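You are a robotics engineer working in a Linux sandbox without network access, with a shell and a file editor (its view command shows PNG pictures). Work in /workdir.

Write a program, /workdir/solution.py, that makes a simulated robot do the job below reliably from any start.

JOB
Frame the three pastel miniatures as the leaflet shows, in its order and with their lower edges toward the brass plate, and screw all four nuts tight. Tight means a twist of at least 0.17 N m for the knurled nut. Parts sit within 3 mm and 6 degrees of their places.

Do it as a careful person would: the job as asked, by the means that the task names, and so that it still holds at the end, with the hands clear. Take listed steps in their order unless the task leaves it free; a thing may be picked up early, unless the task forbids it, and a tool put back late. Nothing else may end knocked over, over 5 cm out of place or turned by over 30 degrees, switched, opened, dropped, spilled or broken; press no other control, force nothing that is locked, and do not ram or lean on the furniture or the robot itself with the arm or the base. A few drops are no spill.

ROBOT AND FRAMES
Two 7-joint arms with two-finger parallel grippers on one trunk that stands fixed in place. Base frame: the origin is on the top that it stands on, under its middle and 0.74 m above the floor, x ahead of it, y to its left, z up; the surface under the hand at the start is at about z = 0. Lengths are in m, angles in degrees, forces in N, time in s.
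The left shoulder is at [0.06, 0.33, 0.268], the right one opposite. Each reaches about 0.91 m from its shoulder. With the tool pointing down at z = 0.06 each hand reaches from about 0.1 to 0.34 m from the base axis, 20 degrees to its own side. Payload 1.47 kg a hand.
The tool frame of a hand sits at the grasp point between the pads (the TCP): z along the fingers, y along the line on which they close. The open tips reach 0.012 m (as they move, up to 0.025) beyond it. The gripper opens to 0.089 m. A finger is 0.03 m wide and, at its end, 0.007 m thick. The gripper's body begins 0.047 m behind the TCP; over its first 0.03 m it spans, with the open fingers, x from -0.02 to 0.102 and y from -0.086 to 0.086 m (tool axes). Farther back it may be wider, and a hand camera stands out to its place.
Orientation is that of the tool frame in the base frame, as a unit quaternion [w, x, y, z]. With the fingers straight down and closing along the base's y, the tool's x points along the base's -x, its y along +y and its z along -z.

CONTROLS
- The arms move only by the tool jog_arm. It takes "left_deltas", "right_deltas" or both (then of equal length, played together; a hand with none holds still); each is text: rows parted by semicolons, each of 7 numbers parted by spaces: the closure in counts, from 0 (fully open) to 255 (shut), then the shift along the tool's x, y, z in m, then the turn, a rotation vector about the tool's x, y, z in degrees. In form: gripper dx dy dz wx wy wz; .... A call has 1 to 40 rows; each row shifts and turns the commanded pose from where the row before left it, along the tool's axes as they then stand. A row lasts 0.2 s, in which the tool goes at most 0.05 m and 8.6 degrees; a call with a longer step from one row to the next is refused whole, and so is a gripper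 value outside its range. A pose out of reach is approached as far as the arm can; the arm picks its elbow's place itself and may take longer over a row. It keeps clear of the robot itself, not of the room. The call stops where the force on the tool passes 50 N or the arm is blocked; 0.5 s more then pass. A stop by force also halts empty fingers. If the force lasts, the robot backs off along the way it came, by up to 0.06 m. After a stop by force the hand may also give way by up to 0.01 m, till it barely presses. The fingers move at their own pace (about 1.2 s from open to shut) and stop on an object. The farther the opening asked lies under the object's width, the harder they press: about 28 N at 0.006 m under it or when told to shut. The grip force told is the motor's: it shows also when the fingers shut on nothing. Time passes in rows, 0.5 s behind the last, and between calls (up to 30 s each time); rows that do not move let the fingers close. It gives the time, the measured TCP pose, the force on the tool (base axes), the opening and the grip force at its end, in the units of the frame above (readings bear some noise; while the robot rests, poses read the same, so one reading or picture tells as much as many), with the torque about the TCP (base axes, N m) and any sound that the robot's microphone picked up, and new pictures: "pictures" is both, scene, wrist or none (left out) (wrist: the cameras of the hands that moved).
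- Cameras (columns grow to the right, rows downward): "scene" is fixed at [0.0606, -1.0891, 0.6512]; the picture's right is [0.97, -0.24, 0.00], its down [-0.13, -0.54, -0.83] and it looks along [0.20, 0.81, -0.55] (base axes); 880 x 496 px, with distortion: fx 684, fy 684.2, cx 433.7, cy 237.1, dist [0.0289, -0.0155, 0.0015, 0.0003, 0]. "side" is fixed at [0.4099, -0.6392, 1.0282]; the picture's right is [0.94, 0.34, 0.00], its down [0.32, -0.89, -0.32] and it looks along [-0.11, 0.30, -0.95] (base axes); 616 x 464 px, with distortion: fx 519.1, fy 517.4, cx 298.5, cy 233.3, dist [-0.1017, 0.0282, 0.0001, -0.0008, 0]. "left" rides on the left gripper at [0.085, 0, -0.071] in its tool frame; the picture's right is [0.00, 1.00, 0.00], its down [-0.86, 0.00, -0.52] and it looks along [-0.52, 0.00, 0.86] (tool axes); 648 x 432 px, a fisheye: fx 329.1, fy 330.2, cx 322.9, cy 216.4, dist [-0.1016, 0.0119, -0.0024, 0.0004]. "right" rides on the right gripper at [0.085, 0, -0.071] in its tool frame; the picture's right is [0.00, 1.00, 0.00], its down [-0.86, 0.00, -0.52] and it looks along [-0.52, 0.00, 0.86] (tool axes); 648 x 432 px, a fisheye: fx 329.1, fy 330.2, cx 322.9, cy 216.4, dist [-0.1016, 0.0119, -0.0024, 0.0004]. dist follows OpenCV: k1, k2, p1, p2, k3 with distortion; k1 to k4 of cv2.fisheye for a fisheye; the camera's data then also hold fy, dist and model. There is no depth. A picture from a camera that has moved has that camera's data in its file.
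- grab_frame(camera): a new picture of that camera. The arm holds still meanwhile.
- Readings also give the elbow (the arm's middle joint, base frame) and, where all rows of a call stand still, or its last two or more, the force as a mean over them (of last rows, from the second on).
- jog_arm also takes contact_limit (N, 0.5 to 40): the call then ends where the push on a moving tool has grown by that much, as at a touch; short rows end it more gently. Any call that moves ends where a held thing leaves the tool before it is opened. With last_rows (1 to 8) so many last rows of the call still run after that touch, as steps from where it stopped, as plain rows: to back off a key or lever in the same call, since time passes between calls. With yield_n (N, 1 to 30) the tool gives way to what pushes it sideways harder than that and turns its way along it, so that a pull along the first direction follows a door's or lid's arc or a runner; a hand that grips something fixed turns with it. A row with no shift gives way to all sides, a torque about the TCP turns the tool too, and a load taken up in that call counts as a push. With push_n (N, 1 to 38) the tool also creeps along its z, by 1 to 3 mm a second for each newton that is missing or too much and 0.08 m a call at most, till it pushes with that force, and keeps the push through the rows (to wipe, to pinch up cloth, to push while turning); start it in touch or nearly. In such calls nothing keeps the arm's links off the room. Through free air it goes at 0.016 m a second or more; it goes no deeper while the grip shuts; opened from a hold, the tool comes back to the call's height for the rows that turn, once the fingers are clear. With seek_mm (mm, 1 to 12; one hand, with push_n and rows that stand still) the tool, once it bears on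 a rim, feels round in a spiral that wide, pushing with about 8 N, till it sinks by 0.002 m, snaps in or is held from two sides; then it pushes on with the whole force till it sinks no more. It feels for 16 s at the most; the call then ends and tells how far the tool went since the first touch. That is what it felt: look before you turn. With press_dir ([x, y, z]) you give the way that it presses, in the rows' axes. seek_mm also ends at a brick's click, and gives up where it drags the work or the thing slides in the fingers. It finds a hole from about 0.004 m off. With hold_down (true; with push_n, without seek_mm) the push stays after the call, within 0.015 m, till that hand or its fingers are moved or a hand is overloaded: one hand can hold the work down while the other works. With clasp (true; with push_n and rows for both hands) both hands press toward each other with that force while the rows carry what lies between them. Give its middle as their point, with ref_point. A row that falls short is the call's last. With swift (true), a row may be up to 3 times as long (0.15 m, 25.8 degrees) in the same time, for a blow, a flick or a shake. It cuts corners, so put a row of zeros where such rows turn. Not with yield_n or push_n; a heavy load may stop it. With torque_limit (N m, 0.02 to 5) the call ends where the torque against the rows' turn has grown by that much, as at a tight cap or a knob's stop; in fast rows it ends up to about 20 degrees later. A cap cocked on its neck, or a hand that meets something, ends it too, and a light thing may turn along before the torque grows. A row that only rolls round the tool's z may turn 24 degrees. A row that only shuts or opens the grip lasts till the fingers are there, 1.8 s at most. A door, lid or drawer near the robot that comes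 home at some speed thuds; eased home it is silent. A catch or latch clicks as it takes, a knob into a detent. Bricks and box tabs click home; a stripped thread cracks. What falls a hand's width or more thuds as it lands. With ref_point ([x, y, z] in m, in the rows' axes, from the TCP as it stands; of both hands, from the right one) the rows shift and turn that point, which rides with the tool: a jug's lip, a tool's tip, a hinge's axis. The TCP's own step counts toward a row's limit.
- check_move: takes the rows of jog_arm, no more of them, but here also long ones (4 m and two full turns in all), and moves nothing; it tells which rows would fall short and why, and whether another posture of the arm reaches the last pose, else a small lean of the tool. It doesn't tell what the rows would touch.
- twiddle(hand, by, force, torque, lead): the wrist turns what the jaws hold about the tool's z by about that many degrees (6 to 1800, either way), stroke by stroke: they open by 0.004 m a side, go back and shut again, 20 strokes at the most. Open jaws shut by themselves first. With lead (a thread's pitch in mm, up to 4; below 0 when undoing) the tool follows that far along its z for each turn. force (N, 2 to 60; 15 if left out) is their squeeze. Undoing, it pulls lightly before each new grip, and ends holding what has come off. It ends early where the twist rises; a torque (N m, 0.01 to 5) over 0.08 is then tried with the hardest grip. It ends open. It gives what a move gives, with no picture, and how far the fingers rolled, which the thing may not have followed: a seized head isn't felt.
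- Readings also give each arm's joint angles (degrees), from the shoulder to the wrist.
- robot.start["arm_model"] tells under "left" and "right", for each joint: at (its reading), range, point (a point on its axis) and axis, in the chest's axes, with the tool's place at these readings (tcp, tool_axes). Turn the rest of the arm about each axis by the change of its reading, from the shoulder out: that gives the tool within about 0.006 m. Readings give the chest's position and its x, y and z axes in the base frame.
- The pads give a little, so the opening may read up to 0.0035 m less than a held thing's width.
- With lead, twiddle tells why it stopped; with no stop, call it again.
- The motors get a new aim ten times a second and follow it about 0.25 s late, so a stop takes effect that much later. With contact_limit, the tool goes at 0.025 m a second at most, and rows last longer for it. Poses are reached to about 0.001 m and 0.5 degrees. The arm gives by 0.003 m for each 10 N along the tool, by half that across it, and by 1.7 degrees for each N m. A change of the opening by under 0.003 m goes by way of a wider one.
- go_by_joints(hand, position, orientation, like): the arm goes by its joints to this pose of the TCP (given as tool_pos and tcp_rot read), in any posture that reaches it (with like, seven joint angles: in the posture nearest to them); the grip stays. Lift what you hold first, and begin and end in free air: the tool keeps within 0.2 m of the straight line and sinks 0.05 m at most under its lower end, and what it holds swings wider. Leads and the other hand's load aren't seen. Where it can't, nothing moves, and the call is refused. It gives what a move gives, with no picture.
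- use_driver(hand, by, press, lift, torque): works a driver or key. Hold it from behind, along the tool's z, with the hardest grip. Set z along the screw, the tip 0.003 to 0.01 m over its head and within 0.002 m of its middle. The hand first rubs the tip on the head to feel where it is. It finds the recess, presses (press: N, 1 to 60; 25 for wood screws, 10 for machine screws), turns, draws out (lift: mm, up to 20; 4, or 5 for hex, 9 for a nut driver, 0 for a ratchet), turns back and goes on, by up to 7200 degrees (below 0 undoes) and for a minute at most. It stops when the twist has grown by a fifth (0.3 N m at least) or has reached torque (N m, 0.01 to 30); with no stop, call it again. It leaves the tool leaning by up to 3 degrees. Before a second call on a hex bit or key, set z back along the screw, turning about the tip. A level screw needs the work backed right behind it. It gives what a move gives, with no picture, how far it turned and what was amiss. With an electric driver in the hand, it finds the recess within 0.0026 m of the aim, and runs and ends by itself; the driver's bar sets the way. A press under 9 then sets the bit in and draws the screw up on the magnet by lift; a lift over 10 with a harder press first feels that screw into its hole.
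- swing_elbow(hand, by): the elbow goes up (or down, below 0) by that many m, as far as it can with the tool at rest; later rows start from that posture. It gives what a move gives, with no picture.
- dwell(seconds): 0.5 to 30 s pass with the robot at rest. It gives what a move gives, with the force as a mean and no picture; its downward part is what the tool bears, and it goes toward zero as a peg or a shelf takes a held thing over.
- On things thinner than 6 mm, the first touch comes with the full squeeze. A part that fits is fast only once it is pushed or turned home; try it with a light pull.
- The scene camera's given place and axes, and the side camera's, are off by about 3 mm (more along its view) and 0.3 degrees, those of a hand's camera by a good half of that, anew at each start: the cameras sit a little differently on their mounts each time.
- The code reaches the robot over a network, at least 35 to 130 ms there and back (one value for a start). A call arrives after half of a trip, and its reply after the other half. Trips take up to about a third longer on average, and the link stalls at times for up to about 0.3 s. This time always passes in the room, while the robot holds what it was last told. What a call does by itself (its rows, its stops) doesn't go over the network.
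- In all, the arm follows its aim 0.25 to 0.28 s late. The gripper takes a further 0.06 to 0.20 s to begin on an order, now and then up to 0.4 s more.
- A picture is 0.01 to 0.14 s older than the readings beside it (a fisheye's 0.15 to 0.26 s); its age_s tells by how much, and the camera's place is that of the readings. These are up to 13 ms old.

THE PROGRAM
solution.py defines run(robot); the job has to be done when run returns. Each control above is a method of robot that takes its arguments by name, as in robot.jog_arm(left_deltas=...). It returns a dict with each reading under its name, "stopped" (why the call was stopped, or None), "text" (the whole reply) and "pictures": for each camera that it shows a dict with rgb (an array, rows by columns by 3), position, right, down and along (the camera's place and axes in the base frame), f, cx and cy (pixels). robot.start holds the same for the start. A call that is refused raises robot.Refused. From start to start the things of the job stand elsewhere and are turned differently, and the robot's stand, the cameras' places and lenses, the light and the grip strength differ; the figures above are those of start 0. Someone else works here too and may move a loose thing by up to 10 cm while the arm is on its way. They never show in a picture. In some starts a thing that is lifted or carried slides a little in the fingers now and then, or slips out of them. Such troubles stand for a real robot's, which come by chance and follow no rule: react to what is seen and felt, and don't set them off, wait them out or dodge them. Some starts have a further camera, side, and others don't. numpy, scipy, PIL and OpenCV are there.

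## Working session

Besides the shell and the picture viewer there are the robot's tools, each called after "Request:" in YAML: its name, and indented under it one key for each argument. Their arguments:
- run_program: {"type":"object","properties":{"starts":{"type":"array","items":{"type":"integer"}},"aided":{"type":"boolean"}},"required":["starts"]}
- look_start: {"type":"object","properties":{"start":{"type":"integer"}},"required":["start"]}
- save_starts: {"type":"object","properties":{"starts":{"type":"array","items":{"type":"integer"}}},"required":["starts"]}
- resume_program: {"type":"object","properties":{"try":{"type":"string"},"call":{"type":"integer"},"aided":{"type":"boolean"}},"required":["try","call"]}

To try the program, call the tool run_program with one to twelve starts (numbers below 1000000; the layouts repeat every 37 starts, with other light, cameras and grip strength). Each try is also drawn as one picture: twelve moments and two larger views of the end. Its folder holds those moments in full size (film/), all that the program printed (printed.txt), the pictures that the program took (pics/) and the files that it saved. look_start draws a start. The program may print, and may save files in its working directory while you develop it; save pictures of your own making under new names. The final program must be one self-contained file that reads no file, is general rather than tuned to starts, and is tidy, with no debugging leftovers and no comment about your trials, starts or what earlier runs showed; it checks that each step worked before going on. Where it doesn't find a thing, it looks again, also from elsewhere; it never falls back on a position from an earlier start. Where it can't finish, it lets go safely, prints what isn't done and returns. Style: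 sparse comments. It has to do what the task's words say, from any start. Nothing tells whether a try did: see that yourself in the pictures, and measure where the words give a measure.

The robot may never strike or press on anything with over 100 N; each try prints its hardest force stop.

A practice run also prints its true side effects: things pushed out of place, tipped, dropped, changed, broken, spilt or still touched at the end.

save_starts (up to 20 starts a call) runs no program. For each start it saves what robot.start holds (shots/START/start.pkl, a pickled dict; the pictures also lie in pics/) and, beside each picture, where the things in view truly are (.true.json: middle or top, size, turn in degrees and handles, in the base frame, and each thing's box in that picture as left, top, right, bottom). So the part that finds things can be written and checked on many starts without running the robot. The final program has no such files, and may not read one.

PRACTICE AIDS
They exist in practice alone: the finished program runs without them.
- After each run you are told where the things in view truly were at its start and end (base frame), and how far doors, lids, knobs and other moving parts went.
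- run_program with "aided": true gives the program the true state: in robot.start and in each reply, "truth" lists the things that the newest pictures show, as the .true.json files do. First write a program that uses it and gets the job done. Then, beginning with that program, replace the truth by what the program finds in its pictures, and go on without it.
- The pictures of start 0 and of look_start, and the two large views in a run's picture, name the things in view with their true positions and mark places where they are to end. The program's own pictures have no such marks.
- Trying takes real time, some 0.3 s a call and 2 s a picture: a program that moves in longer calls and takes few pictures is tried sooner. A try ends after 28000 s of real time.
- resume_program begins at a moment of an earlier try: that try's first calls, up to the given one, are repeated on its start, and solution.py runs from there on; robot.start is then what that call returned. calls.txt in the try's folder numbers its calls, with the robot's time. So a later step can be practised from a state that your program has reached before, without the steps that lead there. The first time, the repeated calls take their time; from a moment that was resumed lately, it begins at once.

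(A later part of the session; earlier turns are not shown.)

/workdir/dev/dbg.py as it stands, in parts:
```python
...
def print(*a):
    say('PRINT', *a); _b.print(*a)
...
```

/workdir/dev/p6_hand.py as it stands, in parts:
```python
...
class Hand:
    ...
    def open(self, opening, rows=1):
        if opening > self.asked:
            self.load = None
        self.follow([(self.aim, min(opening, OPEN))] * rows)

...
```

```bash
cd /workdir && cat dev/p6_hand.py dev/p7_bench.py
```

```text
# ---------------------------------------------------------------- one arm and its hand

class Hand:
    def __init__(self, robot, side, readings):
        self.robot, self.side, self.readings = robot, side, readings
        self.chain = Chain(robot.start["arm_model"][side],
                           pose(readings["chest position"], np.array(readings["chest axes"]).T))
        self.mount, self.aim, self.asked = MOUNT, self.pose, OPEN
        self.load = self.hold = self.waits = None
        self.parked = self.calibrated = False

    def read(self, name):
        return self.readings[f"{self.side}_{name}"]

    @property
    def pose(self):
        w, x, y, z = self.read("tcp_rot")
        return pose(self.read("tool_pos"), Rotation.from_quat([x, y, z, w]).as_matrix())

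    @property
    def joints(self):
        return np.radians(self.read("joint angles"))

    @property
    def holds(self):
        return self.read("gripper_force") > 5 and self.read("opening") > self.asked + 0.0015

    def shape(self):
        """The hand and its load in the tool frame."""
        balls = hand_balls(self.read("opening"))
        return np.vstack([balls, placed(self.hold, part_balls(self.load.kind))]) if self.load else balls

    def balls(self):
        return np.vstack([self.chain.balls(self.joints)[1], placed(self.pose, self.shape())])

    def call(self, control, **arguments):
        try:
            reply = getattr(self.robot, control)(**arguments)
        except self.robot.Refused as refusal:
            raise Trouble(f"{control} was refused: {refusal}")
        self.readings.update(reply)
        if self.load and not self.holds:
            name, self.load, self.aim = self.load.name, None, self.pose
            raise Trouble(f"the {name} slipped out of the fingers")
        return reply

    def arrive(self, goal, reply):
        distance, angle = gap(goal, self.pose)
        if reply["stopped"] or distance > 0.005 or angle > 3:
            self.aim = self.pose
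            raise Trouble(reply["stopped"] or f"the {self.side} hand fell short")
        self.aim = goal

    def rows(self, start, goal, opening, step):
        distance, angle = gap(start, goal)
        n = int(max(1, np.ceil(distance / step), np.ceil(angle / min(8, 600 * step))))
        closure = int(np.clip(round((OPEN - opening) / 0.0003496), 0, 255))
        poses = [between(start, goal, i / n) for i in range(n + 1)]
        steps = [inv(a) @ b for a, b in zip(poses, poses[1:])]
        return [f"{closure} " + " ".join(f"{v:.6f}" for v in np.r_[s[:3, 3], np.degrees(rotvec(s[:3, :3]))])
                for s in steps]

    def follow(self, path, step=0.02):
        """Goes through pairs of tool pose and opening."""
        rows, start, self.parked = [], self.aim, False
        for goal, opening in path:
            rows += self.rows(start, goal, opening, step)
            start, self.asked = goal, opening
        for i in range(0, len(rows), 40):
            reply = self.call("jog_arm", **{f"{self.side}_deltas": "; ".join(rows[i:i + 40])})
            if reply["stopped"]:
                break
        self.arrive(start, reply)

    def move(self, *poses, step=0.02):
        self.follow([(T, self.asked) for T in poses], step)

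    def feel(self, goal, force, step=0.002):
        """Goes toward the goal until something pushes back; tells how far short of it that was."""
        way, self.parked = goal[:3, 3] - self.aim[:3, 3], False
        rows = self.rows(self.aim, goal, self.asked, max(step, np.linalg.norm(way) / 39))[:40]
        reply = self.call("jog_arm", contact_limit=force, **{f"{self.side}_deltas": "; ".join(rows)})
        if not reply["stopped"]:
            self.arrive(goal, reply)
            return 0.0
        short = float(np.clip((goal[:3, 3] - self.pose[:3, 3]) @ unit(way), 1e-6, np.linalg.norm(way)))
        self.aim = between(goal, self.aim, short / np.linalg.norm(way))
        return short

    def open(self, opening, rows=1):
        if opening > self.asked:
            self.load = None
        self.follow([(self.aim, min(opening, OPEN))] * rows)

    def swing(self, q, goal):
        x, y, z, w = Rotation.from_matrix(goal[:3, :3]).as_quat().tolist()
        self.parked = False
        self.arrive(goal, self.call("go_by_joints", hand=self.side, position=goal[:3, 3].tolist(),
                                    orientation=[w, x, y, z], like=np.degrees(q).tolist()))

    def look(self):
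        self.call("dwell", seconds=0.5)
        view = View(self.robot.grab_frame(camera=self.side)["pictures"][self.side], self.pose @ self.mount)
        view.tool = self.pose
        view.blank(placed(self.pose, hand_balls(self.read("opening"))))
        return view


class Space:
    """What one arm has to keep clear of, and how it gets about in between."""

    def __init__(self, hand, balls, boxes):
        self.chain, self.boxes = hand.chain, boxes
        self.balls = np.vstack([MAST, balls])
        self.foot = hand.chain.balls(hand.joints)[1][:7]

    def tool_room(self, T, shape):
        balls = placed(T, shape)
        return min(room_to_boxes(balls, self.boxes), room_to_balls(balls, np.vstack([self.balls, self.foot])) - 0.01)

    def arm_room(self, q, shape, margin):
        T, links = self.chain.balls(q)
        hand = placed(T, shape)
        return min(room_to_boxes(links[7:], self.boxes) - 0.015, room_to_boxes(hand, self.boxes) - margin,
                   room_to_balls(np.vstack([links[9:], hand]), self.balls) - 0.012,
                   room_to_balls(np.vstack([links[22:], hand]), links[:13]) - 0.012)

    def postures(self, poses, shape, margin=0.01, coming=None):
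        """Joint angles for the first pose from which the others follow by small moves.

        With coming, only those to which a load can be carried from there without tipping it."""
        if self.tool_room(poses[0], shape) < margin:
            return
        for seed in self.chain.seeds(poses[0]):
            q = self.chain.solve(poses[0], seed)
            if q is None or self.arm_room(q, shape, margin) < 0:
                continue
            if coming is not None and not self.chain.steady(coming, q):
                continue
            run = self.follow(q, poses[1:])
            if run is not None and all(self.arm_room(later, shape, -1) >= 0 for later in run[1:]):
                yield q

    def follow(self, q, poses):
        """The joint angles at each pose, when the arm goes on from q by small moves."""
        run = [q]
        for T in poses:
            run.append(self.chain.solve(T, run[-1]))
            if run[-1] is None or np.abs(run[-1] - run[-2]).max() > 0.8:
                return None
        return run

    def ease(self, q, poses):
        """The least room on such a run, counting the joints' distance from their stops too."""
        return min(min(self.arm_room(now, hand_balls(OPEN), -1), 0.2 * (now - self.chain.low).min(),
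                       0.2 * (self.chain.high - now).min()) for now in self.follow(q, poses))

    def posture(self, poses, shape, coming=None):
        return next(self.postures(poses, shape, coming=coming), None)

    def route(self, start, end, shape, laden):
        """Joint angles to go through, each leg a straight and nearly level run of the joints."""
        slack = min(0, self.arm_room(start, shape, 0.008) - 0.002)

        def clear(a, b):
            n = int(np.abs(b - a).max() / 0.05) + 2
            return all(self.arm_room(a + (b - a) * s, shape, 0.008) >= slack
                       for s in sorted(np.arange(1, n) / n, key=lambda s: abs(s - 0.5)))

        def lifted(q, height):
            above = self.chain.solve(raised(self.chain.forward(q)[0], height), q)
            return q if above is None else above

        def detour(spread):
            q = np.clip((start + end) / 2 + random.normal(0, spread, 7), self.chain.low, self.chain.high)
            if laden:
                near = (start, end)[random.integers(2)]
                q = self.chain.solve(pose(self.chain.forward(q)[0][:3, 3], self.chain.forward(near)[0][:3, :3]), near)
            return start if q is None else q

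        random = np.random.default_rng(0)
        ways = itertools.chain([[]], ([lifted(start, h), lifted(end, h)] for h in (0.04, 0.1, 0.18)),
                               ([lifted(start, 0.06), detour(0.2 + 0.005 * i), lifted(end, 0.06)] for i in range(120)))
        for way in ways:
            stops = [start, *way, end]
            if laden:
                runs = [self.chain.steady(a, b) for a, b in zip(stops, stops[1:])]
                stops = sum(runs, [start]) if all(runs) else None
            if stops and all(clear(a, b) for a, b in zip(stops, stops[1:])):
                return [q for a, b in zip(stops, stops[1:]) for q in self.legs(a, b)]
        return None

    def legs(self, a, b):
        ends = [self.chain.forward(q)[0][:3, 3] for q in (a, b)]
        middle = self.chain.forward((a + b) / 2)[0][:3, 3]
        if (np.linalg.norm(middle - np.mean(ends, 0)) > 0.1 or middle[2] < min(ends[0][2], ends[1][2]) - 0.02):
            return self.legs(a, (a + b) / 2) + self.legs((a + b) / 2, b)
        return [b] if np.abs(b - a).max() > 1e-6 else []


# ---------------------------------------------------------------- the bench: what is where

class Part:
    def __init__(self, kind, name, T=None):
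        self.kind, self.name, self.T = kind, name, T
        self.seat = None

    def box(self, margin=0.0):
        return box(self.T, np.add(SIZE[self.kind], [2 * margin, 2 * margin, 0]))


class Bench:
    GAZE = unit([-0.26, 0, 0.966])

    def __init__(self, robot):
        self.robot = robot
        readings = dict(robot.start)
        self.left, self.right = self.hands = [Hand(robot, side, readings) for side in ("left", "right")]
        self.frame = self.board = self.leaflet = None
        self.parts = []

    def other(self, hand):
        return self.right if hand is self.left else self.left

    def fixtures(self):
        """The table and, once the board is known, what stands round it: rests, leaflet, wall, peg rail, shelf."""
        boxes = [block(np.eye(4), [-2, -2, -1], [2, 2, 0])]
        if self.board is not None:
            B, (x, y) = self.board, PANE_STAND
            boxes += [block(B, [*BOARD_MIDDLE - BOARD_HALF, -0.1], [*BOARD_MIDDLE + BOARD_HALF, BOARD_TOP]),
                      *(box(B @ pose([x, y + side, REST_TOP]), (0.07, 0.01, 0.03)) for side in (-0.072, 0.072)),
                      self.leaflet_box(),
                      block(B, [-2, 0.32, 0], [2, 1, 2]), block(B, [-0.53, 0.23, 0.38], [0.13, 1, 0.52]),
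                      block(B, [-2, 0.07, 0.7], [2, 1, 2])]
        return boxes

    def leaflet_box(self):
        if self.leaflet is None:
            return block(self.board @ pose([0, 0.105, 0.006], LEAFLET_SLOPE), [-0.285, -0.007, -0.3], [0.285, 0.31, 0])
        return block(self.leaflet @ pose(R=LEAFLET_SLOPE), [-0.213, -0.007, -0.3], [0.213, 0.3, 0.003])

    def frame_boxes(self):
        if self.frame is None:
            return []
        return [box(self.frame, SIZE["frame"])] + [
            box(self.frame @ pose([*stud, STUD_TOP - MAT_TOP]), (0.006, 0.006, STUD_TOP - MAT_TOP)) for stud in STUDS]

    def part_boxes(self, but=None):
        return [p.box(0 if p.seat is not None else 0.002) for p in self.parts if p.T is not None and p is not but]

    def off_board(self, points):
        """How far each point lies outside the board's two pairs of edges."""
        return np.abs(apply(inv(self.board), points)[..., :2] - BOARD_MIDDLE) - BOARD_HALF

    def resting(self, kind, middle, yaw, slack=0.005):
        """The poses a part can have with its middle over this point: flat, or propped on an edge of the board."""
        w, l, t = SIZE[kind]
        R, off = rot(Z, yaw), self.off_board(middle)
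        sides = np.sign(apply(inv(self.board), middle)[:2] - BOARD_MIDDLE)
        poses = [pose([*middle[:2], BOARD_TOP + t], R)] if off.max() < slack else []
        free = False
        for axis in (0, 1):
            out = sides[axis] * self.board[:3, axis]
            extent = w / 2 if kind == "nut" else (abs(out @ R[:, 0]) * w + abs(out @ R[:, 1]) * l) / 2
            free |= off[axis] > extent - slack
            if -slack < off[axis] < extent + slack and off[1 - axis] < extent:
                d = np.clip(off[axis] - (0.004 if kind == "nut" else 0.001), 0.001, extent)
                lean = np.arcsin(BOARD_TOP / (d + extent))
                tilted = rot(np.cross(Z, out), np.degrees(lean)) @ R
                height = BOARD_TOP - d * np.tan(lean) + t / 2 * np.cos(lean)
                poses.append(pose([*middle[:2], height] + tilted[:, 2] * t / 2, tilted))
        return poses + ([pose([*middle[:2], t], R)] if free or not poses else [])

    def space(self, hand, but=None, alone=False):
        """What the hand must avoid; alone supposes the other arm has been parked."""
        other = self.other(hand)
        balls = other.chain.balls(self.parking(other)[0][1])[1] if alone else other.balls()
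        return Space(hand, balls, self.fixtures() + self.frame_boxes() + self.part_boxes(but))

    def go(self, hand, *poses):
        """Takes the hand to the first pose, in a posture that also serves the others."""
        space, shape = self.space(hand), hand.shape()
        trouble = Trouble(f"the {hand.side} hand has no way there")
        for q in itertools.islice(space.postures(poses, shape, coming=hand.joints if hand.load else None), 4):
            route = space.route(hand.joints, q, shape, hand.load is not None)
            if route is None:
                continue
            load = hand.load
            try:
                for stop in route[:-1]:
                    hand.swing(stop, hand.chain.forward(stop)[0])
                return hand.swing(q, poses[0])
            except Trouble as failure:
                trouble = failure
                if hand.load is not load:
                    break
        raise trouble

    def parking(self, hand):
        """Tool poses and joint angles at which the hand can wait, those farthest from the frame first."""
        if hand.waits is None:
            space, middle = Space(hand, MAST, self.fixtures()), apply(self.board, [0.05, -0.1, 0])
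            spots = [pose(hand.chain.shoulder * [1, 1, 0] + rot(Z, a) @ [0.36, 0, 0.28], downward(a))
                     for a in range(-120, 121, 10)]
            hand.waits = [(T, q) for T in sorted(spots, key=lambda T: -np.linalg.norm(T[:3, 3] - middle))
                          if abs(apply(inv(self.board), T[:3, 3])[0]) < 0.85
                          for q in itertools.islice(space.postures([T], hand_balls(OPEN), 0.08), 1)
                          if space.tool_room(T, hand_balls(OPEN)) > 0.08]
        return hand.waits

    def park(self, hand):
        if not hand.parked:
            if not any(self.can_go(hand, T) for T, _ in self.parking(hand)):
                raise Trouble(f"the {hand.side} hand has no place to wait")
            hand.parked = True

    def can_go(self, hand, *poses):
        load = hand.load
        try:
            self.go(hand, *poses)
        except Trouble:
            if hand.load is not load:
                raise
            return False
        return True

    def look(self, hand):
        view = hand.look()
        view.blank(np.vstack([MAST, self.other(hand).balls(), hand.balls()[:26]]))
        return view

    def gazes(self, hand, target, distance, yaws, leans=(0, 12, -12, 25, -25)):
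        """Tool poses from which the camera has the target in the free half of its picture."""
        outward = (target - hand.chain.shoulder) * [1, 1, 0]
        for lean, yaw in itertools.product(leans, yaws):
            R = rot(np.cross(outward, Z), lean) @ downward(yaw)
            yield pose(target - R @ (hand.mount[:3, 3] + distance * self.GAZE), R)

    def look_at(self, hand, target, distance, yaws=None):
        if yaws is None:
            now, outward = heading(hand.aim[:3, 0]), heading(target - hand.chain.shoulder)
            yaws = sorted(outward + np.arange(-135, 136, 45), key=lambda yaw: abs(wrapped(yaw - now)))
        for T in self.gazes(hand, target, distance, yaws):
            if self.space(hand).tool_room(T, hand.shape()) > 0.025 and self.can_go(hand, T):
                return self.look(hand)
        return None

    def by_reach(self, point):
        return sorted(self.hands, key=lambda hand: abs(np.linalg.norm((point - hand.chain.shoulder)[:2]) - 0.42))

    def find_frame(self):
        start = self.robot.start["pictures"]
        views = [View(start[name]) for name in sorted(start, key=lambda name: name not in ("left", "right"))]
        for view in views:
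            view.blank(np.vstack([hand.balls() for hand in self.hands]))
        for view in views:
            likeness, T = spot_frame(view)
            if likeness > 0.6:
                T, support = fit_frame([view], T, radii=(6, 3))
                if support > 0.8:
                    self.frame, self.board = T, level(T, 0)
                    return
        raise Trouble("the frame is not in sight")

    def calibrate(self, hand):
        self.park(self.other(hand))
        outward, views = heading(self.frame[:3, 3] - hand.chain.shoulder), []
        for turn, x, distance in ((-140, 0.05, 0.19), (-70, -0.05, 0.24), (0, 0, 0.17), (70, 0.05, 0.24),
                                  (140, -0.05, 0.19)):
            yaws = outward + turn * np.array([1, 0.8, 0.6])
            views.append(self.look_at(hand, apply(self.frame, [x, 0, 0]), distance, yaws))
        views = [view for view in views if view]
        frame, mount, support = fit_mount(views, self.frame, hand.mount)
        if len(views) < 3 or support < 0.75:
            raise Trouble("the frame could not be measured")
        self.frame, hand.mount, hand.calibrated = frame, mount, True
        return views

    def measure_leaflet(self, views):
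        tries = [fit(views, self.board @ pose([x, 0.12, 0.006]), leaflet_outline, whiter_inside,
                     [0.01, 0.01, 0, 0, 0, 2], (16, 8, 4), faint=0.06) for x in np.linspace(-0.06, 0.06, 7)]
        T, support = max(tries, key=lambda t: t[1])
        if support > 0.75:
            self.leaflet = T
        return T, support
```

```bash
cd /workdir && cat dev/p8_handle.py dev/p9_job.py
```

```text
# ---------------------------------------------------------------- picking up and putting down

class Grip:
    """A way to hold a part: the tool's pose in the part's frame and the width between the pads."""

    def __init__(self, kind, yaw, pitch, slide, height, corner):
        w, l, t = SIZE[kind]
        lengthwise = kind == "miniature" and yaw % 180 == 0
        self.width, self.pitch = l if lengthwise else w, pitch
        R = downward(yaw) @ rot(Y, pitch)
        tips = rot(Z, yaw) @ X * slide * (w if lengthwise else l) + (height - t) * Z
        tips += corner * np.sign(R[2, 0]) * R[:, 0] + (0.005 if abs(pitch) > 60 else 0) * R[:, 2]
        self.T = pose(tips - reach(self.width) * R[:, 2], R)
        self.cost = abs(pitch) / 15 + 6 * abs(slide) + 120 * height + 20 * corner + 0.8 * lengthwise
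        # A steeply held nut is let go leaning, and settles by itself.
        self.lean = turned_about(-t / 2 * Z, R[:, 1], -np.sign(pitch) * np.clip(abs(pitch) - 45, 0, 35))


def all_grips(kind):
    yaws = {"miniature": (90, 270, 0, 180), "bar": (90, 270), "nut": range(0, 360, 15)}[kind]
    slides = (0,) if kind == "nut" else (0, 0.15, -0.15, 0.3, -0.3)
    ways = [way for way in itertools.product(yaws, range(-45, 46, 15), slides, (0.004, 0.0065), (0, 0.01))
            if way[1] or not way[4]]
    if kind == "nut":
        ways += itertools.product(yaws, (60, -60, 75, -75, 90, -90), slides, (0.007, 0.011), (0,))
    return sorted((Grip(kind, *way) for way in ways), key=lambda grip: grip.cost)


GRIPS = {kind: all_grips(kind) for kind in ("miniature", "bar", "nut")}


def backed(T, distance):
    return T @ pose([0, 0, -distance])


def loaded_shape(kind, width, hold):
    return np.vstack([hand_balls(width), placed(hold, part_balls(kind))])


class Pick:
    def __init__(self, hand, grip, opening, grasp, exits):
        self.hand, self.grip, self.opening, self.grasp, self.exits = hand, grip, opening, grasp, exits
        self.hover, self.posture = raised(backed(grasp, 0.05), 0.03), None


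class Handler(Bench):
    CARRY, DROP = 0.08, 0.011

    def approach(self, part, hand, grip, space):
        """How the hand can come in for this grip and get the part out again, if there is room."""
        grasp = part.T @ grip.T
        if space.tool_room(grasp, hand_balls(grip.width)) < 0.001:
            return None
        for opening in np.minimum(grip.width + np.array([0.022, 0.013, 0.008]), OPEN):
            shape = hand_balls(opening)
            if all(space.tool_room(backed(grasp, back), shape) > 0.001 for back in (0, 0.012, 0.025, 0.05)):
                break
        else:
            return None
        laden = loaded_shape(part.kind, grip.width, inv(grip.T))
        for aside in (0, 0.012, -0.012, 0.022, -0.022):
            out = raised(shifted(grasp, aside * self.board[:3, 0]), 0.005)
            if all(space.tool_room(raised(out, up), laden) > 0.002 for up in (0.004, 0.012, 0.02, 0.03, 0.045)):
                top = raised(out, self.CARRY + SIZE[part.kind][2] - part.T[2, 3])
                pick = Pick(hand, grip, opening, grasp, [raised(grasp, 0.005), out, top] if aside else [top])
                pick.posture = space.posture([pick.hover, grasp, top], shape)
                return None if pick.posture is None else pick
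        return None

    def delivery(self, part, hold, width, goals, space, coming, drop=0.0):
        """The first goal, raised by drop at most, at which a hand that holds the part so has room to let go."""
        laden = loaded_shape(part.kind, width, hold)
        shape = loaded_shape(part.kind, width + 0.005, hold) if drop else hand_balls(width + 0.005)
        for goal in goals:
            for height in np.arange(0, drop + 1e-4, 0.0015):
                T = raised(goal, height) @ inv(hold)
                if space.tool_room(T, shape) > 0.0005:
                    if space.posture([self.above(part, goal) @ inv(hold), T], laden, coming) is not None:
                        return raised(goal, height)
                    break
        return None

    def above(self, part, goal):
        return raised(goal, self.CARRY + SIZE[part.kind][2] - goal[2, 3])

    def free_spots(self, part, hand):
        """Flat, open places within easy reach of this hand and of the one that works at the frame."""
        w, l, t = SIZE[part.kind]
        radius, main = np.hypot(w, l) / 2, self.by_reach(self.frame[:3, 3])[0]
        boxes = self.fixtures()[2:] + self.frame_boxes() + self.part_boxes(part)
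        points = sheet(self.board @ pose([0.1, -0.16, 0]), 0.42, 0.22, 0.02).reshape(-1, 3)
        off = self.off_board(points).max(1)
        points[:, 2] = np.where(off < 0, BOARD_TOP, 0) + t
        spans = [np.linalg.norm((points - h.chain.shoulder)[:, :2], axis=1) for h in (main, hand)]
        good = (np.abs(off) > radius + 0.006) & (spans[0] > 0.27) & (spans[0] < 0.66) & (spans[1] > 0.25)
        spots = []
        for point, span in zip(points[good], np.abs(np.array(spans) - 0.44).max(0)[good]):
            ball = np.array([[*point, radius]])
            room = min(room_to_boxes(ball, boxes), room_to_balls(ball, MAST) - 0.06)
            if room > 0.008:
                spots.append((span - 4 * min(room, 0.035), point))
        return [pose(point, rot(Z, yaw)) for _, point in sorted(spots, key=lambda s: s[0])[:40:4]
                for yaw in range(0, 360, 45)]

    def picks(self, part, seats):
        """Ways to pick the part up, with whether it can go straight to a seat or must be laid down first."""
        main = self.by_reach(self.frame[:3, 3])[0]
        spaces = {hand: self.space(hand, part, alone=True) for hand in self.hands}
        if part.kind != "nut" or tilt_of(part.T) < 5:
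            for grip in GRIPS[part.kind]:
                if grip.cost > 3 or (part.kind == "nut" and grip.pitch):
                    continue
                pick = self.approach(part, main, grip, spaces[main])
                if pick and self.delivery(part, inv(grip.T), grip.width, seats, spaces[main], pick.posture) is not None:
                    yield pick, True
        spots = {hand: self.free_spots(part, hand) for hand in self.hands}
        for grip, hand in itertools.product(GRIPS[part.kind], self.by_reach(part.T[:3, 3])):
            pick = self.approach(part, hand, grip, spaces[hand])
            if pick and self.delivery(part, inv(grip.T), grip.width, [T @ grip.lean for T in spots[hand]],
                                      spaces[hand], pick.posture, self.DROP) is not None:
                yield pick, False

    def seats(self, part):
        """Where the part may go, as the frame now lies; turned copies where its symmetry allows."""
        t = SIZE[part.kind][2]
        if part.kind == "miniature":
            places = [pose([WINDOW_X[ORDER.index(part.name)], WINDOW_Y, t - WINDOW_DEPTH])]
        elif part.kind == "bar":
            places = [pose([x, 0, t], rot(Z, yaw)) for x in (STUDS[0, 0], STUDS[1, 0]) for yaw in (0, 180)]
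        else:
            places = [pose([*stud, t + STUD_TOP - MAT_TOP], rot(Z, yaw)) for stud in STUDS for yaw in range(0, 360, 45)]
        taken = [p.seat[:2, 3] for p in self.parts if p.kind == part.kind and p.seat is not None and p is not part]
        return [self.frame @ T for T in places if all(np.linalg.norm(T[:2, 3] - at) > 0.02 for at in taken)]

    def reach_for(self, part):
        """Brings a hand over the part; tells how it will take it, and whether it can then go straight to a seat."""
        for pick, direct in itertools.islice(self.picks(part, self.seats(part)), 12):
            self.park(self.other(pick.hand))
            pick.hand.open(pick.opening)
            if self.can_go(pick.hand, pick.hover, pick.grasp):
                return pick, direct
        raise Trouble(f"no hand can get at the {part.name}")

    def sidestep(self, hand):
        space, shape = self.space(hand), hand.shape()
        for side in (0.05, -0.05, 0.025, -0.025):
            T = raised(hand.aim @ pose([0, side, 0]), 0.01)
            q = hand.chain.solve(T, hand.joints)
            if q is not None and space.arm_room(q, shape, 0.012) > 0:
                return hand.move(T, step=0.04)

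    def take(self, part):
        for _ in range(3):
            pick, direct = self.reach_for(part)
            hand, expected = pick.hand, part.T
            views = [self.look(hand)]
            self.sidestep(hand)
            views.append(self.look(hand))
            self.locate(part, views)
            distance, angle = gap(expected, part.T)
            pick = self.approach(part, hand, pick.grip, self.space(hand, part))
            if not pick or distance > 0.03 or angle > 12:
                continue
            hand.move(pick.hover, backed(pick.grasp, 0.05), backed(pick.grasp, 0.028), step=0.03)
            expected = part.T
            self.locate(part, [self.look(hand)], views)
            distance, angle = gap(expected, part.T)
            if distance < 0.003 and angle < 6:
                break
            hand.move(pick.hover, step=0.03)
        else:
            raise Trouble(f"the {part.name} does not stay where it was seen")
        hand.follow([(backed(part.T @ pick.grip.T, 0.026), pick.opening)])
        if hand.feel(part.T @ pick.grip.T, 4) > 0.002:
            raise Trouble(f"the fingers met something on their way to the {part.name}")
        hand.open(pick.grip.width - 0.01, rows=3)
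        if not hand.holds or abs(hand.read("opening") - pick.grip.width + 0.001) > 0.003:
            raise Trouble(f"the fingers did not close on the {part.name}")
        hand.load, hand.hold = part, inv(hand.aim) @ part.T
        part.last, part.T, part.seat = part.T, None, None
        hand.move(raised(hand.aim, 0.004), *pick.exits, step=0.012)
        return hand, pick.grip, direct

    def gauge(self, hand, view):
        """Measures how the part lies between the pads, where it may have slid and turned."""
        part, hold = hand.load, hand.hold
        pivot = pose(apply(hold, [0, 0, -SIZE[part.kind][2] / 2]))
        outline, best = outline_at(inv(pivot) @ hold, OUTLINES[part.kind]), (view.tool @ pivot, 0.0)
        for x, z, pitch in sorted(itertools.product((0, 0.006, -0.006, 0.012, -0.012), (0, 0.005), (0, 0.2, -0.2)),
                                  key=lambda slide: abs(slide[0]) + abs(slide[1]) + abs(slide[2]) / 30):
            start = view.tool @ pivot @ twist([x, 0, z, 0, pitch, 0])
            best = max(best, fit([view], start, outline, other_colour, [0.004, 0.0005, 0.002, 0.5, 5, 0.5], (12, 6, 3)),
                       key=lambda found: found[1])
            if best[1] > 0.8:
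                break
        if best[1] < 0.6:
            raise Trouble(f"the {part.name} cannot be made out in the fingers")
        hand.hold = inv(view.tool) @ best[0] @ inv(pivot) @ hold

    def let_go(self, hand, by):
        part, T = hand.load, hand.pose @ hand.hold
        hand.open(hand.read("opening") + by, rows=2)
        part.T = T
        hand.move(backed(hand.aim, 0.02), raised(backed(hand.aim, 0.03), 0.055), step=0.02)

    def lay_down(self, hand, grip):
        part = hand.load
        spots = [T @ grip.lean for T in self.free_spots(part, hand)]
        goal = self.delivery(part, hand.hold, grip.width, spots, self.space(hand), hand.joints, self.DROP)
        if goal is None:
            raise Trouble(f"there is no place to lay the {part.name} down")
        self.go(hand, self.above(part, goal) @ inv(hand.hold), goal @ inv(hand.hold))
        self.gauge(hand, self.look(hand))
        T = goal @ inv(hand.hold)
        hand.move(raised(T, 0.012), step=0.025)
        hand.feel(raised(T, -0.002), 3)
        self.let_go(hand, 0.012)
        middle = apply(part.T, [0, 0, -SIZE[part.kind][2] / 2])
        part.T = self.resting(part.kind, middle, heading(part.T[:3, 0]))[0]

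    def line_up(self, hand, grip, entry):
        """Brings the held part to just above where it enters its seat; gives the seat in the frame's axes."""
        part = hand.load
        goal = self.delivery(part, hand.hold, grip.width, self.seats(part), self.space(hand), hand.joints)
        if goal is None:
            raise Trouble(f"the {part.name} cannot reach its seat")
        seat = inv(self.frame) @ goal
        self.go(hand, self.above(part, goal) @ inv(hand.hold), goal @ inv(hand.hold))
        for height in (0.012, 0.004):
            view = self.look(hand)
            self.gauge(hand, view)
            self.check_frame([view])
            hand.move(raised(self.frame @ seat, entry + height) @ inv(hand.hold), step=0.015)
        return seat

    def check_frame(self, views):
        hiders = [p.box(0.001) for p in self.parts if p.seat is not None and p.kind != "pane"]
        hiders += [box(raised(h.pose @ h.hold, 0.001), np.add(SIZE[h.load.kind], 0.002)) for h in self.hands
                   if h.load and h.load.kind != "pane"]
        T, support = fit_frame(views, self.frame, hiders + self.frame_boxes()[1:], (6, 3, 3))
        if support < 0.6:
            raise Trouble("the frame is not where it was")
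        self.frame = T
        for part in self.parts:
            if part.seat is not None:
                part.T = T @ part.seat
        return support

    def insert(self, hand, grip):
        part = hand.load
        entry = WINDOW_DEPTH if part.kind == "miniature" else STUD_TOP - MAT_TOP
        for _ in range(3):
            seat = self.line_up(hand, grip, entry)
            short = hand.feel(raised(self.frame @ seat, -0.003) @ inv(hand.hold), 8)
            if short < 0.0048:
                break
            hand.move(self.above(part, self.frame @ seat) @ inv(hand.hold), step=0.01)
        else:
            raise Trouble(f"the {part.name} does not go into its seat")
        hand.move(raised(hand.aim, 0.0005))
        self.let_go(hand, 0.007 if part.kind == "miniature" else 0.005)
        part.seat = seat
        return short


# ---------------------------------------------------------------- the pane

class EdgeGrip:
    """Holds the pane by its near edge, one finger under it, skewed so that the wrist keeps clear of the robot.

    The lower finger's deeper side crosses that edge at x, with its tip in by depth."""
    WIDE, SHUT = 0.056, SIZE["pane"][2]

    def __init__(self, skew, side, x, depth):
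        self.skew, self.side, self.x, self.depth = skew, side, x, depth
        ahead = rot(Z, -skew) @ Y
        self.R = from_axes(np.cross(-side * Z, ahead), -side * Z, ahead)
        self.T = self.tool(np.eye(4), 0, self.SHUT, depth)

    @classmethod
    def planned(cls, skew):
        side, slant = 1 if skew >= 0 else -1, np.radians(skew)
        return cls(skew, side, -side * 0.015 / np.cos(slant), 0.021 + 0.015 * abs(np.tan(slant)))

    def as_held(self, hold):
        tool = inv(hold)
        tip = apply(tool, [-0.015, 0, reach(self.SHUT)])
        depth = (tip[1] + SIZE["pane"][1] / 2) / tool[1, 2]
        return EdgeGrip(90 - heading(tool[:3, 2]), self.side, tip[0] - depth * tool[0, 2], depth)

    def tool(self, pane, dip, opening, depth):
        edge = pose([self.x, -SIZE["pane"][1] / 2, -self.SHUT], rot(np.cross(Z, self.R[:, 2]), dip) @ self.R)
        return pane @ edge @ pose([0.015, -self.side * opening / 2, depth - reach(opening)])

    def path(self, pane, hinge, keys):
        """Tool poses and openings through keys of the pane's tilt, the fingers' dip, opening and depth."""
        keys = np.array(keys, float)
        steps = [np.linspace(a, b, 2 + int(np.max(np.abs(b - a) / [1.5, 2, 0.004, 0.002])))[1:]
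                 for a, b in zip(keys, keys[1:])]
        return [(self.tool(tipped(pane, hinge, tilt), dip, opening, depth), opening)
                for tilt, dip, opening, depth in np.vstack([keys[:1], *steps])]

    def lift(self, pane):
        return self.path(pane, 0.035, [(0, 26, self.WIDE, self.depth), (5, 17, self.WIDE, self.depth),
                                       (15, 0, self.WIDE, self.depth), (15, 0, 0.012, self.depth)])

    def taking(self, pane):
        outside, lift = self.tool(pane, 26, self.WIDE, -0.012), self.lift(pane)
        return [raised(outside, 0.08), outside, lift[0][0], lift[-1][0], raised(lift[-1][0], 0.08)]

    def putting(self, seat):
        down = self.lowering(seat)
        return [over_studs(seat, 0.06) @ self.T, down[0][0], down[-1][0], backed(down[-1][0], 0.04)]

    def lowering(self, seat):
        return self.path(seat, 0.058, [(TILT, 0, self.SHUT, self.depth), (TILT, 6, 0.016, self.depth),
                                       (TILT - 0.5, 14, 0.036, self.depth - 0.004), (8, 20, 0.052, 0.016),
                                       (0, 27, 0.052, 0.009)])


TILT = 12
PANE_SEAT = pose([0, 0, SIZE["bar"][2] + SIZE["pane"][2]])


def tipped(pane, hinge, tilt):
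    """The pane with its near edge raised about a line on its underside."""
    return pane @ turned_about([0, hinge, -SIZE["pane"][2]], X, -tilt)


def over_studs(seat, height):
    """The tipped pane with its far holes straight over their studs."""
    T, hole = tipped(seat, 0.058, TILT), [0, STUDS[1, 1], -SIZE["pane"][2] / 2]
    return shifted(T, (apply(seat, hole) - apply(T, hole)) * [1, 1, 0] + height * Z)


class Framer(Handler):
    def pane_plan(self, pane):
        """The hand and edge grip with the most room to take the pane and lay it on the studs."""
        best, seat = (0.0, None, None), self.frame @ PANE_SEAT
        for hand, skew in itertools.product(self.hands, (20, -20, 35, -35, 0)):
            grip, space = EdgeGrip.planned(skew), self.space(hand, pane, alone=True)
            take, put = grip.taking(pane.T), grip.putting(seat)
            first = space.posture(take, hand_balls(grip.WIDE))
            q = None if first is None else space.posture(put, hand_balls(grip.SHUT), space.follow(first, take)[-1])
            if q is not None:
                best = max(best, (min(space.ease(first, take), space.ease(q, put), 0.025), hand, grip),
                           key=lambda plan: plan[0])
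        if best[1] is None:
            raise Trouble("no hand can take the pane to the frame")
        return best[1:]

    def take_pane(self, pane):
        hand, grip = self.pane_plan(pane)
        self.park(self.other(hand))
        hand.open(grip.WIDE)
        _, outside, under, *_ = poses = grip.taking(pane.T)
        self.go(hand, *poses)
        hand.move(raised(outside, -0.003))
        if hand.feel(raised(under, -0.003), 4) > 0.002:
            raise Trouble("the finger met something on its way under the pane")
        hand.follow(grip.lift(pane.T))
        hand.open(0, rows=3)
        if not hand.holds:
            raise Trouble("the fingers did not close on the pane")
        hand.load, hand.hold, pane.T = pane, inv(grip.T), None
        hand.move(poses[-1], step=0.012)
        return hand, grip
```

```bash
cd /workdir && cat dev/dbg.py dev/aid.py dev/e8.py dev/lib.py dev/t_plan.py dev/mk.sh dev/lg.sh
```

```text
# ================================================================ development harness (not in the final file)
import pickle as _pk, time as _time, sys as _sys, traceback as _tb, builtins as _b
np.set_printoptions(precision=4, suppress=True, linewidth=220)
_log = open('log.txt', 'w'); _LOG = []; _TRUTH = {}; _T0 = _time.time(); _BENCH = []
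def say(*a):
    _log.write(' '.join(str(x) for x in a) + '\n'); _log.flush()
def print(*a):
    say('PRINT', *a); _b.print(*a)
def _where(n=4):
    return '<'.join(f.name for f in _tb.extract_stack()[::-1][2:2+n] if not f.name.startswith('_'))
_N = [0]
class _Counted:
    def __init__(s, robot): s.r, s.Refused, s.start = robot, robot.Refused, dict(robot.start)
    def __getattr__(s, n):
        def f(**kw):
            r = getattr(s.r, n)(**kw); _N[0] += 1; return r
        return f
def checkpoint(tag, **extra):
    b = _BENCH[0]
    st = dict(bench={k: v for k, v in vars(b).items() if k not in ('robot', 'left', 'right', 'hands')}, n=_N[0], extra=extra, arm_model=b.robot.start['arm_model'],
              hands=[{k: v for k, v in vars(h).items() if k not in ('robot', 'readings', 'chain', 'load', 'waits')} for h in b.hands],
              loads=[b.parts.index(h.load) if h.load else None for h in b.hands])
    st['bench']['parts'] = [vars(p) for p in b.parts]
    _pk.dump(st, open('state_%d.pkl' % _N[0], 'wb')); say('CHECKPOINT', _N[0], tag)
def restore(robot, cls, path):
    st = _pk.load(open('/workdir/runs/' + path, 'rb')); robot.start = dict(robot.start); robot.start['arm_model'] = st['arm_model']
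    b = cls(robot); _N[0] = st['n']; vars(b).update(st['bench']); b.parts = []
    for d in st['bench']['parts']:
        b.parts.append(Part(d['kind'], d['name'])); vars(b.parts[-1]).update(d)
    for h, d, l in zip(b.hands, st['hands'], st['loads']):
        vars(h).update(d); h.load = None if l is None else b.parts[l]
    return b, st['extra']
_call0 = Hand.call
def _call(self, control, **kw):
    try:
        r = _call0(self, control, **kw)
    except Trouble as e:
        say('   !!', self.side[0], control, str(e)[:200], _where(), 'o', self.read('opening'), self.pose[:3, 3]); raise
    if control != 'dwell':
        extra = {k: v for k, v in r.items() if not k.startswith(('left_', 'right_', 'chest', 'text', 'time', 'truth', 'pictures', 'stopped', 'left joints', 'right joints'))}
        st = r['stopped'] or ''
        say('   ', self.side[0], control[:3], '#%d %.0fs' % (_N[0], r['time']), self.pose[:3, 3], 'o%.4f' % self.read('opening'), 'F', self.read('ft_force'),
            np.round(np.degrees(self.joints)).astype(int) if control[:2] == 'go' else '', 'TOUCH' if 'changed by as much' in st else st[:150], extra or '', _where())
    return r
Hand.call = _call
_look0 = Hand.look
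def _look(self):
    got = {}
    robot = self.robot
    class Tap:
        Refused = robot.Refused
        def __getattr__(s, n): return getattr(robot, n)
        def grab_frame(s, **kw):
            got['r'] = robot.grab_frame(**kw); return got['r']
    self.robot = Tap()
    try: v = _look0(self)
    finally: self.robot = robot
    p = dict(got['r']['pictures'][self.side]); p['rgb'] = cv2.imencode('.png', np.ascontiguousarray(p['rgb']))[1]
    tr = got['r'].get('truth'); tr = tr.get('things') if isinstance(tr, dict) else tr
    if tr: _TRUTH['now'] = tr
    b = _BENCH[0] if _BENCH else None
    v.n = len(_LOG)
    rec = dict(n=len(_LOG), tag=_where(6), side=self.side, T=self.pose, mount=self.mount, opening=self.read('opening'), pic=p, truth=tr, time=self.readings['time'],
               load=self.load and self.load.name, hold=self.hold, frame=b and b.frame, board=b and b.board,
               parts=b and [(q.kind, q.name, q.T, q.seat is not None) for q in b.parts],
               robot=b and np.vstack([MAST, b.other(self).balls(), self.balls()[:26]]))
    _LOG.append(rec['n'])
    with open('log.pkl', 'ab') as f: _pk.dump(rec, f)
    say('    view', rec['n'], self.side[0], rec['tag'])
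    return v
Hand.look = _look
_init0 = Bench.__init__
def _init(self, robot):
    _init0(self, _Counted(robot)); _BENCH[:] = [self]
Bench.__init__ = _init
def truth_pose(b,t):
    n=t['name'].split()[0]; name={'spacer':'bar','knurled':'nut'}.get(n,n); kind=kind_of(name); c=np.array(t['centre']); h=SIZE[kind][2]
    if t['tilt']>80:
        R=rot(Z,t['yaw'])@rot(X,90); R=R if R[:,2]@b.board[:3,1]<0 else R@rot(X,180)
        return name,pose(c+R[:,2]*h/2,R)
    H=b.resting(kind,c,t['yaw'])
    return name,min(H,key=lambda T:abs(tilt_of(T)-t['tilt'])+1000*abs((T[:3,3]-T[:3,2]*h/2)[2]-c[2]))
def truth_parts(b):
    return [truth_pose(b,t) for t in _TRUTH['now'] if t['name'].split()[0] in ORDER+('spacer','knurled')]

def _locate(self,part,views,earlier=()):
    T,su=fit(list(views)+list(earlier),part.T,OUTLINES[part.kind],other_colour,[0.004,0.004,0.001,2,2,4] if tilt_of(part.T)>3 else [0.004,0.004,0,0,0,4],(10,5,3))
    say('   locate',part.name,'%.2f'%su,gap(T,part.T))
    if su<0.6:
        c=[T for n,T in truth_parts(self) if n==part.name]
        if not c: raise Trouble('gone')
        T=min(c,key=lambda T:gap(T,part.T)[0])
    part.T=T
Handler.locate=_locate
def run(robot):
    b = Framer(robot); b.find_frame()
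    pane=Part('pane','pane',b.board@pose([*PANE_STAND,0.042],rot(Z,-90))); b.parts.append(pane)
    hands = b.by_reach(b.frame[:3,3])[::-1]
    spots = [apply(b.board,[x,y,0]) for x in (-0.3,0,0.3) for y in (-0.05,-0.26)]
    for h in hands:
        V=b.calibrate(h); b.board=level(b.frame,0); pane.T=b.board@pose([*PANE_STAND,0.042],rot(Z,-90))
        if b.leaflet is None: T,su=b.measure_leaflet(V)
        for p in spots:
            if b.by_reach(p)[0] is h:
                b.look_at(h,p,0.3)
                for n,T in truth_parts(b):
                    if all(gap(T,q.T)[0]>0.01 for q in b.parts): b.parts.append(Part(kind_of(n),n,T))
    say(len(b.parts),'parts'); checkpoint('surveyed')
    for kind in ('miniature','bar'):
        for p in [p for p in b.parts if p.kind==kind]:
            for attempt in range(3):
                try:
                    say('PART',p.name,p.T[:3,3],'tilt %.0f'%tilt_of(p.T))
                    hand,grip,direct=b.take(p); say('took',hand.side,grip.pitch,'%.1f'%grip.cost,direct)
                    if direct:
                        say('inserted, short',b.insert(hand,grip)); b.look(hand); break
                    b.lay_down(hand,grip); b.look(hand)
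                except Trouble as e:
                    say('TROUBLE',e)
                    for h in b.hands:
                        if not h.parked: h.open(h.read('opening')+0.01); h.move(raised(h.aim,0.06))
                    if p.T is None: p.T=p.last
    checkpoint('bars done')
    b.park(b.right)
    for y,d in ((0.07,0.2),(-0.07,0.2),(0,0.27)):
        b.look_at(b.left,apply(b.board,[PANE_STAND[0],PANE_STAND[1]+y,0.04]),d)
    hand,grip=b.take_pane(pane); say('pane',hand.side,grip.skew); checkpoint('pane held',skew=grip.skew)
    put=grip.putting(b.frame@PANE_SEAT)
    b.go(hand,*put); b.look(hand); checkpoint('pane over',skew=grip.skew)
    o=b.other(hand)
    for height in (0.06,0.025):
        hand.move(over_studs(b.frame@PANE_SEAT,height)@grip.T)
        for x,y,d in ((0.1,0.02,0.2),(0,0.02,0.27),(-0.1,0.03,0.2)):
            say(b.look_at(o,apply(b.frame,[x,y,height+0.025]),d) is not None,[t for t in _TRUTH['now'] if 'pane' in t['name']],(hand.pose@hand.hold)[:3,3])
    checkpoint('pane seen',skew=grip.skew)
import pickle,sys,os,glob,time,json
sys.path.insert(0,'/workdir/dev')
from mont import mont
exec(''.join(open(f).read() for f in sorted(glob.glob('/workdir/dev/p[0-9]_*.py'))))
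np.set_printoptions(precision=3,suppress=True,linewidth=200)
def records(run):
    out=[]
    with open(glob.glob(f'/workdir/runs/{run}/log.pkl')[0],'rb') as f:
        while True:
            try: out.append(pickle.load(f))
            except EOFError: return out
def mkview(r,mount=None):
    p=dict(r['pic']); p['rgb']=cv2.imdecode(p['rgb'],1)
    v=View(p,r['T']@(r['mount'] if mount is None else mount)); v.tool=r['T']; v.n=r['n']
    v.blank(placed(r['T'],hand_balls(r['opening'])))
    if r.get('robot') is not None: v.blank(r['robot'])
    return v
def bgr(im): return np.clip(im,0,255).astype(np.uint8)[...,::-1].copy()
def show(run,idx,cols=3,scale=1,out='/workdir/v/a.png',mask=False):
    R=records(run); ims=[]
    for i in idx:
        v=mkview(R[i]); im=v.rgb.copy()
        if mask: im[v.usable==0]+=(60,0,0)
        ims.append(bgr(im))
    mont(ims,cols,out,scale,list(idx))
def overlay(v,items,centre,size=0.09,px=420,gamma=0.6):
    """crop of a view round a 3D point, with outlines drawn"""
    c=v.project(centre); d=np.linalg.norm(centre-v.eye); half=min(size/d*v.focal[0]*0.6,260); k=px/2/half
    M=np.array([[k,0,px/2-k*c[0]],[0,k,px/2-k*c[1]]])
    im=cv2.warpAffine(bgr(255*(v.rgb/255)**gamma),M,(px,px),flags=cv2.INTER_CUBIC)
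    for T,outline,col in items:
        e=outline(apply(inv(T),v.eye)); p=v.project(apply(T,e[:,0])); ok=v.shows(p)
        for q in (p[ok]@M[:,:2].T+M[:,2]): cv2.circle(im,(int(q[0]*8),int(q[1]*8)),8,col,-1,cv2.LINE_AA,3)
    return im
def err(A,B):
    D=inv(B)@A; return np.r_[D[:3,3]*1000,np.degrees(rotvec(D[:3,:3]))]
class _B(Bench):
    def __init__(s,r): s.board=r['board']; s.frame=r['frame']
exec(open('/workdir/dev/aid.py').read().split('def truth_parts')[0])
def rec_truth(r):
    b=_B(r); return [truth_pose(b,t) for t in r['truth'] if t['name'].split()[0] in ORDER+('spacer','knurled')]
def shape_fit(sets,make,p0,doubt,contrast=other_colour,free=(0,1,5),faint=0.1,rounds=4):
    """sets: [(views,T)]; make(p)->outline with fixed point count; returns p"""
    p=np.array(p0,float); sets=[list(s) for s in sets]
    for it in range(rounds):
        A=np.zeros((len(p),len(p))); g=np.zeros(len(p)); rs=[]
        for s in sets:
            views,T=s; T,su=fit(views,T,make(p),contrast,doubt,(4,3),faint=faint); s[1]=T
            if su<0.6: continue
            Js=[];ys=[];ws=[]
            for v in views:
                eye=apply(inv(T),v.eye); e0=make(p)(eye); f=find_edges(v,T,make(p),contrast,3,())
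                if f is None: continue
                P0=apply(T,e0[:,0]); idx=np.array([np.argmin(np.abs(P0-q).sum(1)) for q in f[0]])
                D=[]
                for k in range(len(p)):
                    e1=make(p+np.eye(len(p))[k]*1e-7)(eye)
                    D.append((((apply(T,e1[:,0])-P0)/1e-7)[idx]*f[1]).sum(1) if len(e1)==len(e0) else np.zeros(len(idx)))
                off,tr=pick_edges(f[2],f[3],f[4],np.zeros(len(idx)),0.8,faint)
                Js.append(np.c_[motion_rows(f[0],f[1],T)[:,list(free)],np.array(D).T]); ys.append(off); ws.append(tr/(1+(off/0.7)**2)**2)
            J=np.vstack(Js); y=np.concatenate(ys); w=np.concatenate(ws); H=J.T@(w[:,None]*J)+np.eye(J.shape[1])*1e-3; b=J.T@(w*y); n=len(free)
            K=H[n:,:n]@np.linalg.inv(H[:n,:n]); A+=H[n:,n:]-K@H[:n,n:]; g+=b[n:]-K@b[:n]; rs.append(np.sqrt((w*y*y).sum()/w.sum()))
        p=p+np.linalg.solve(A+np.eye(len(p))*1e5,g); print(len(rs),'rms %.3f'%np.mean(rs),p*1000)
    return p,sets
def take_sets(runs):
    out=[]
    for run in runs:
        R=records(run)
        for i,r in enumerate(R[:-3]):
            if R[i+3]['load'] and all('take' in x['tag'] and not x['load'] for x in R[i:i+3]):
                name=R[i+3]['load']; T=min((T for n,T in rec_truth(R[i+2]) if n==name),key=lambda T:np.linalg.norm(T[:3,3]-R[i+2]['T'][:3,3]))
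                out.append((run,i,name,[mkview(x) for x in R[i:i+3]],T))
    return out
exec(open('/workdir/dev/lib.py').read())
TR=pickle.load(open('/workdir/dev/truth.pkl','rb'))
class Rb:
    Refused=Exception
def truth_pose(b,t):
    n=t['name'].split()[0]; name={'spacer':'bar','knurled':'nut'}.get(n,n); kind=kind_of(name); c=np.array(t['centre']); h=SIZE[kind][2]
    if t['tilt']>80:
        R=rot(Z,t['yaw'])@rot(X,90); R=R if R[:,2]@b.board[:3,1]<0 else R@rot(X,180); return name,pose(c+R[:,2]*h/2,R)
    H=b.resting(kind,c,t['yaw'])
    return name,min(H,key=lambda T:abs(tilt_of(T)-t['tilt'])+1000*abs((T[:3,3]-T[:3,2]*h/2)[2]-c[2]))
def bench(s,cls=None):
    r=Rb(); r.start=pickle.load(open(f'/workdir/shots/{s}/start.pkl','rb')); b=(cls or Handler)(r)
    t=[t for t in TR[s] if 'back' in t['name']][0]; b.frame=pose([*t['centre'][:2],MAT_TOP],rot(Z,t['yaw'])); b.board=level(b.frame,0)
    t=[t for t in TR[s] if t['name']=='leaflet'][0]; b.leaflet=pose([*t['centre'][:2],0],rot(Z,t['yaw']))@pose([0,-0.0955,0.006])
    b.parts.append(Part('pane','pane',b.board@pose([*PANE_STAND,0.042],rot(Z,90))))
    for t in TR[s]:
        if t['name'].split()[0] in ORDER+('spacer','knurled'):
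            name,T=truth_pose(b,t); b.parts.append(Part(kind_of(name),name,T)); b.parts[-1].t=t
    return b
if __name__=='__main__':
  for s in [int(a) for a in sys.argv[1:]] or range(37):
    b=bench(s); o=[]; t0=time.time()
    for kind in ('miniature','bar','nut'):
        if kind=='nut': b.parts[0].T=b.frame@pose([0,0,0.017]); b.parts[0].seat=pose([0,0,0.017])
        for p in [p for p in b.parts if p.kind==kind]:
            dt=abs(tilt_of(p.T)-p.t['tilt']); dz=(p.T[:3,3]-p.T[:3,2]*SIZE[kind][2]/2)[2]-p.t['centre'][2]
            if dt>3 or abs(dz)>0.0015: o.append('[rest %s %.0f/%d %.1f]'%(p.name,tilt_of(p.T),p.t['tilt'],dz*1000))
            seats=b.seats(p); r=next(b.picks(p,seats),None)
            if r is None: o.append(p.name+':NONE')
            elif not r[1] or r[0].grip.cost>0.5 or len(r[0].exits)>1: o.append('%s:%s%s%.1f%s'%(p.name[:3],r[0].hand.side[0],'' if r[1] else 'S',r[0].grip.cost,'x' if len(r[0].exits)>1 else ''))
            p.T=seats[0]; p.seat=inv(b.frame)@p.T
    print(s,'%.1fs'%(time.time()-t0),[round(heading(b.parking(h)[0][0][:3,0])) for h in b.hands],' '.join(o),flush=True)
cd /workdir/dev; cat p[0-9]_*.py dbg.py "$@" > ../solution.py; cd ..; python3 -m py_compile solution.py
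# lg.sh run pattern before after
grep -m${5:-1} -B$3 -A$4 -- "$2" /workdir/runs/$1/log.txt | sed -E "s/\{\"(left|right) joints allow[^}]*\}//; s/ +/ /g; s/<run<<module>|<run//; s/np.float64//g; s/([0-9]\.[0-9]{4})[0-9]+/\1/g" | cut -c1-${W:-200}
```

```bash
cd /workdir && grep -E "PART|TROUBLE|inserted|CHECK|took" runs/010_start4/log.txt | cut -c1-150; ls runs/010_start4; tail -30 runs/010_start4/printed.txt | cut -c1-220; python3 -c "
import pickle;s=pickle.load(open('shots/0/start.pkl','rb'));print(s['arm_model']['left']['range'],s['arm_model']['right']['range'])"
```

```text
CHECKPOINT 57 surveyed
PART sunset [ 0.209 -0.291  0.021] tilt 0
took right 0 0.5 True
TROUBLE go_by_joints was refused: it found no way there; nothing moved
PART sunset [ 0.2086 -0.2909  0.021 ] tilt 0
took right 0 0.5 True
TROUBLE go_by_joints was refused: it found no way there; nothing moved
PART sunset [ 0.2095 -0.2912  0.021 ] tilt 0
took right 0 0.5 True
TROUBLE go_by_joints was refused: it found no way there; nothing moved
PART birch [ 0.047 -0.488  0.011] tilt 0
took right 0 0.5 True
TROUBLE go_by_joints was refused: it found no way there; nothing moved
PART birch [ 0.0472 -0.4882  0.011 ] tilt 0
took right 0 0.5 True
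inserted, short 0.002946619598982063
PART moonlight [ 0.201 -0.195  0.021] tilt 0
took right 0 1.4 True
TROUBLE go_by_joints was refused: it found no way there; nothing moved
PART moonlight [ 0.2014 -0.195   0.021 ] tilt 0
TROUBLE no hand can get at the moonlight
PART moonlight [ 0.2194 -0.2141  0.022 ] tilt 90
TROUBLE no hand can get at the moonlight
PART bar [ 0.067 -0.177  0.013] tilt 0
took right 0 0.5 True
TROUBLE go_by_joints was refused: it found no way there; nothing moved
PART bar [ 0.0672 -0.1774  0.013 ] tilt 0
TROUBLE no hand can get at the bar
PART bar [ 0.2377 -0.1248  0.019 ] tilt 90
TROUBLE no hand can get at the bar
PART bar [ 0.242 -0.625  0.023] tilt 0
took right 0 0.5 True
inserted, short 0.0027538622883952063
CHECKPOINT 256 bars done
CHECKPOINT 275 pane held
calls.txt
film
film.png
log.pkl
log.txt
pics
printed.txt
solution.py
state_256.pkl
state_275.pkl
state_57.pkl
Traceback (most recent call last):
  File "solution.py", line 1527, in run
    b.go(hand,*put); b.look(hand); checkpoint('pane over',skew=grip.skew)
    ~~~~^^^^^^^^^^^
  File "solution.py", line 939, in go
    raise trouble
<run_path>.Trouble: the left hand has no way there
[[-175.0, 175.0], [-116.0, 118.0], [-175.0, 175.0], [-3.0, 181.0], [-175.0, 175.0], [-95.0, 178.0], [-175.0, 175.0]] [[-175.0, 175.0], [-116.0, 118.0], [-175.0, 175.0], [-3.0, 181.0], [-175.0, 175.0], [-95.0, 178.0], [-175.0, 175.0]]
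```

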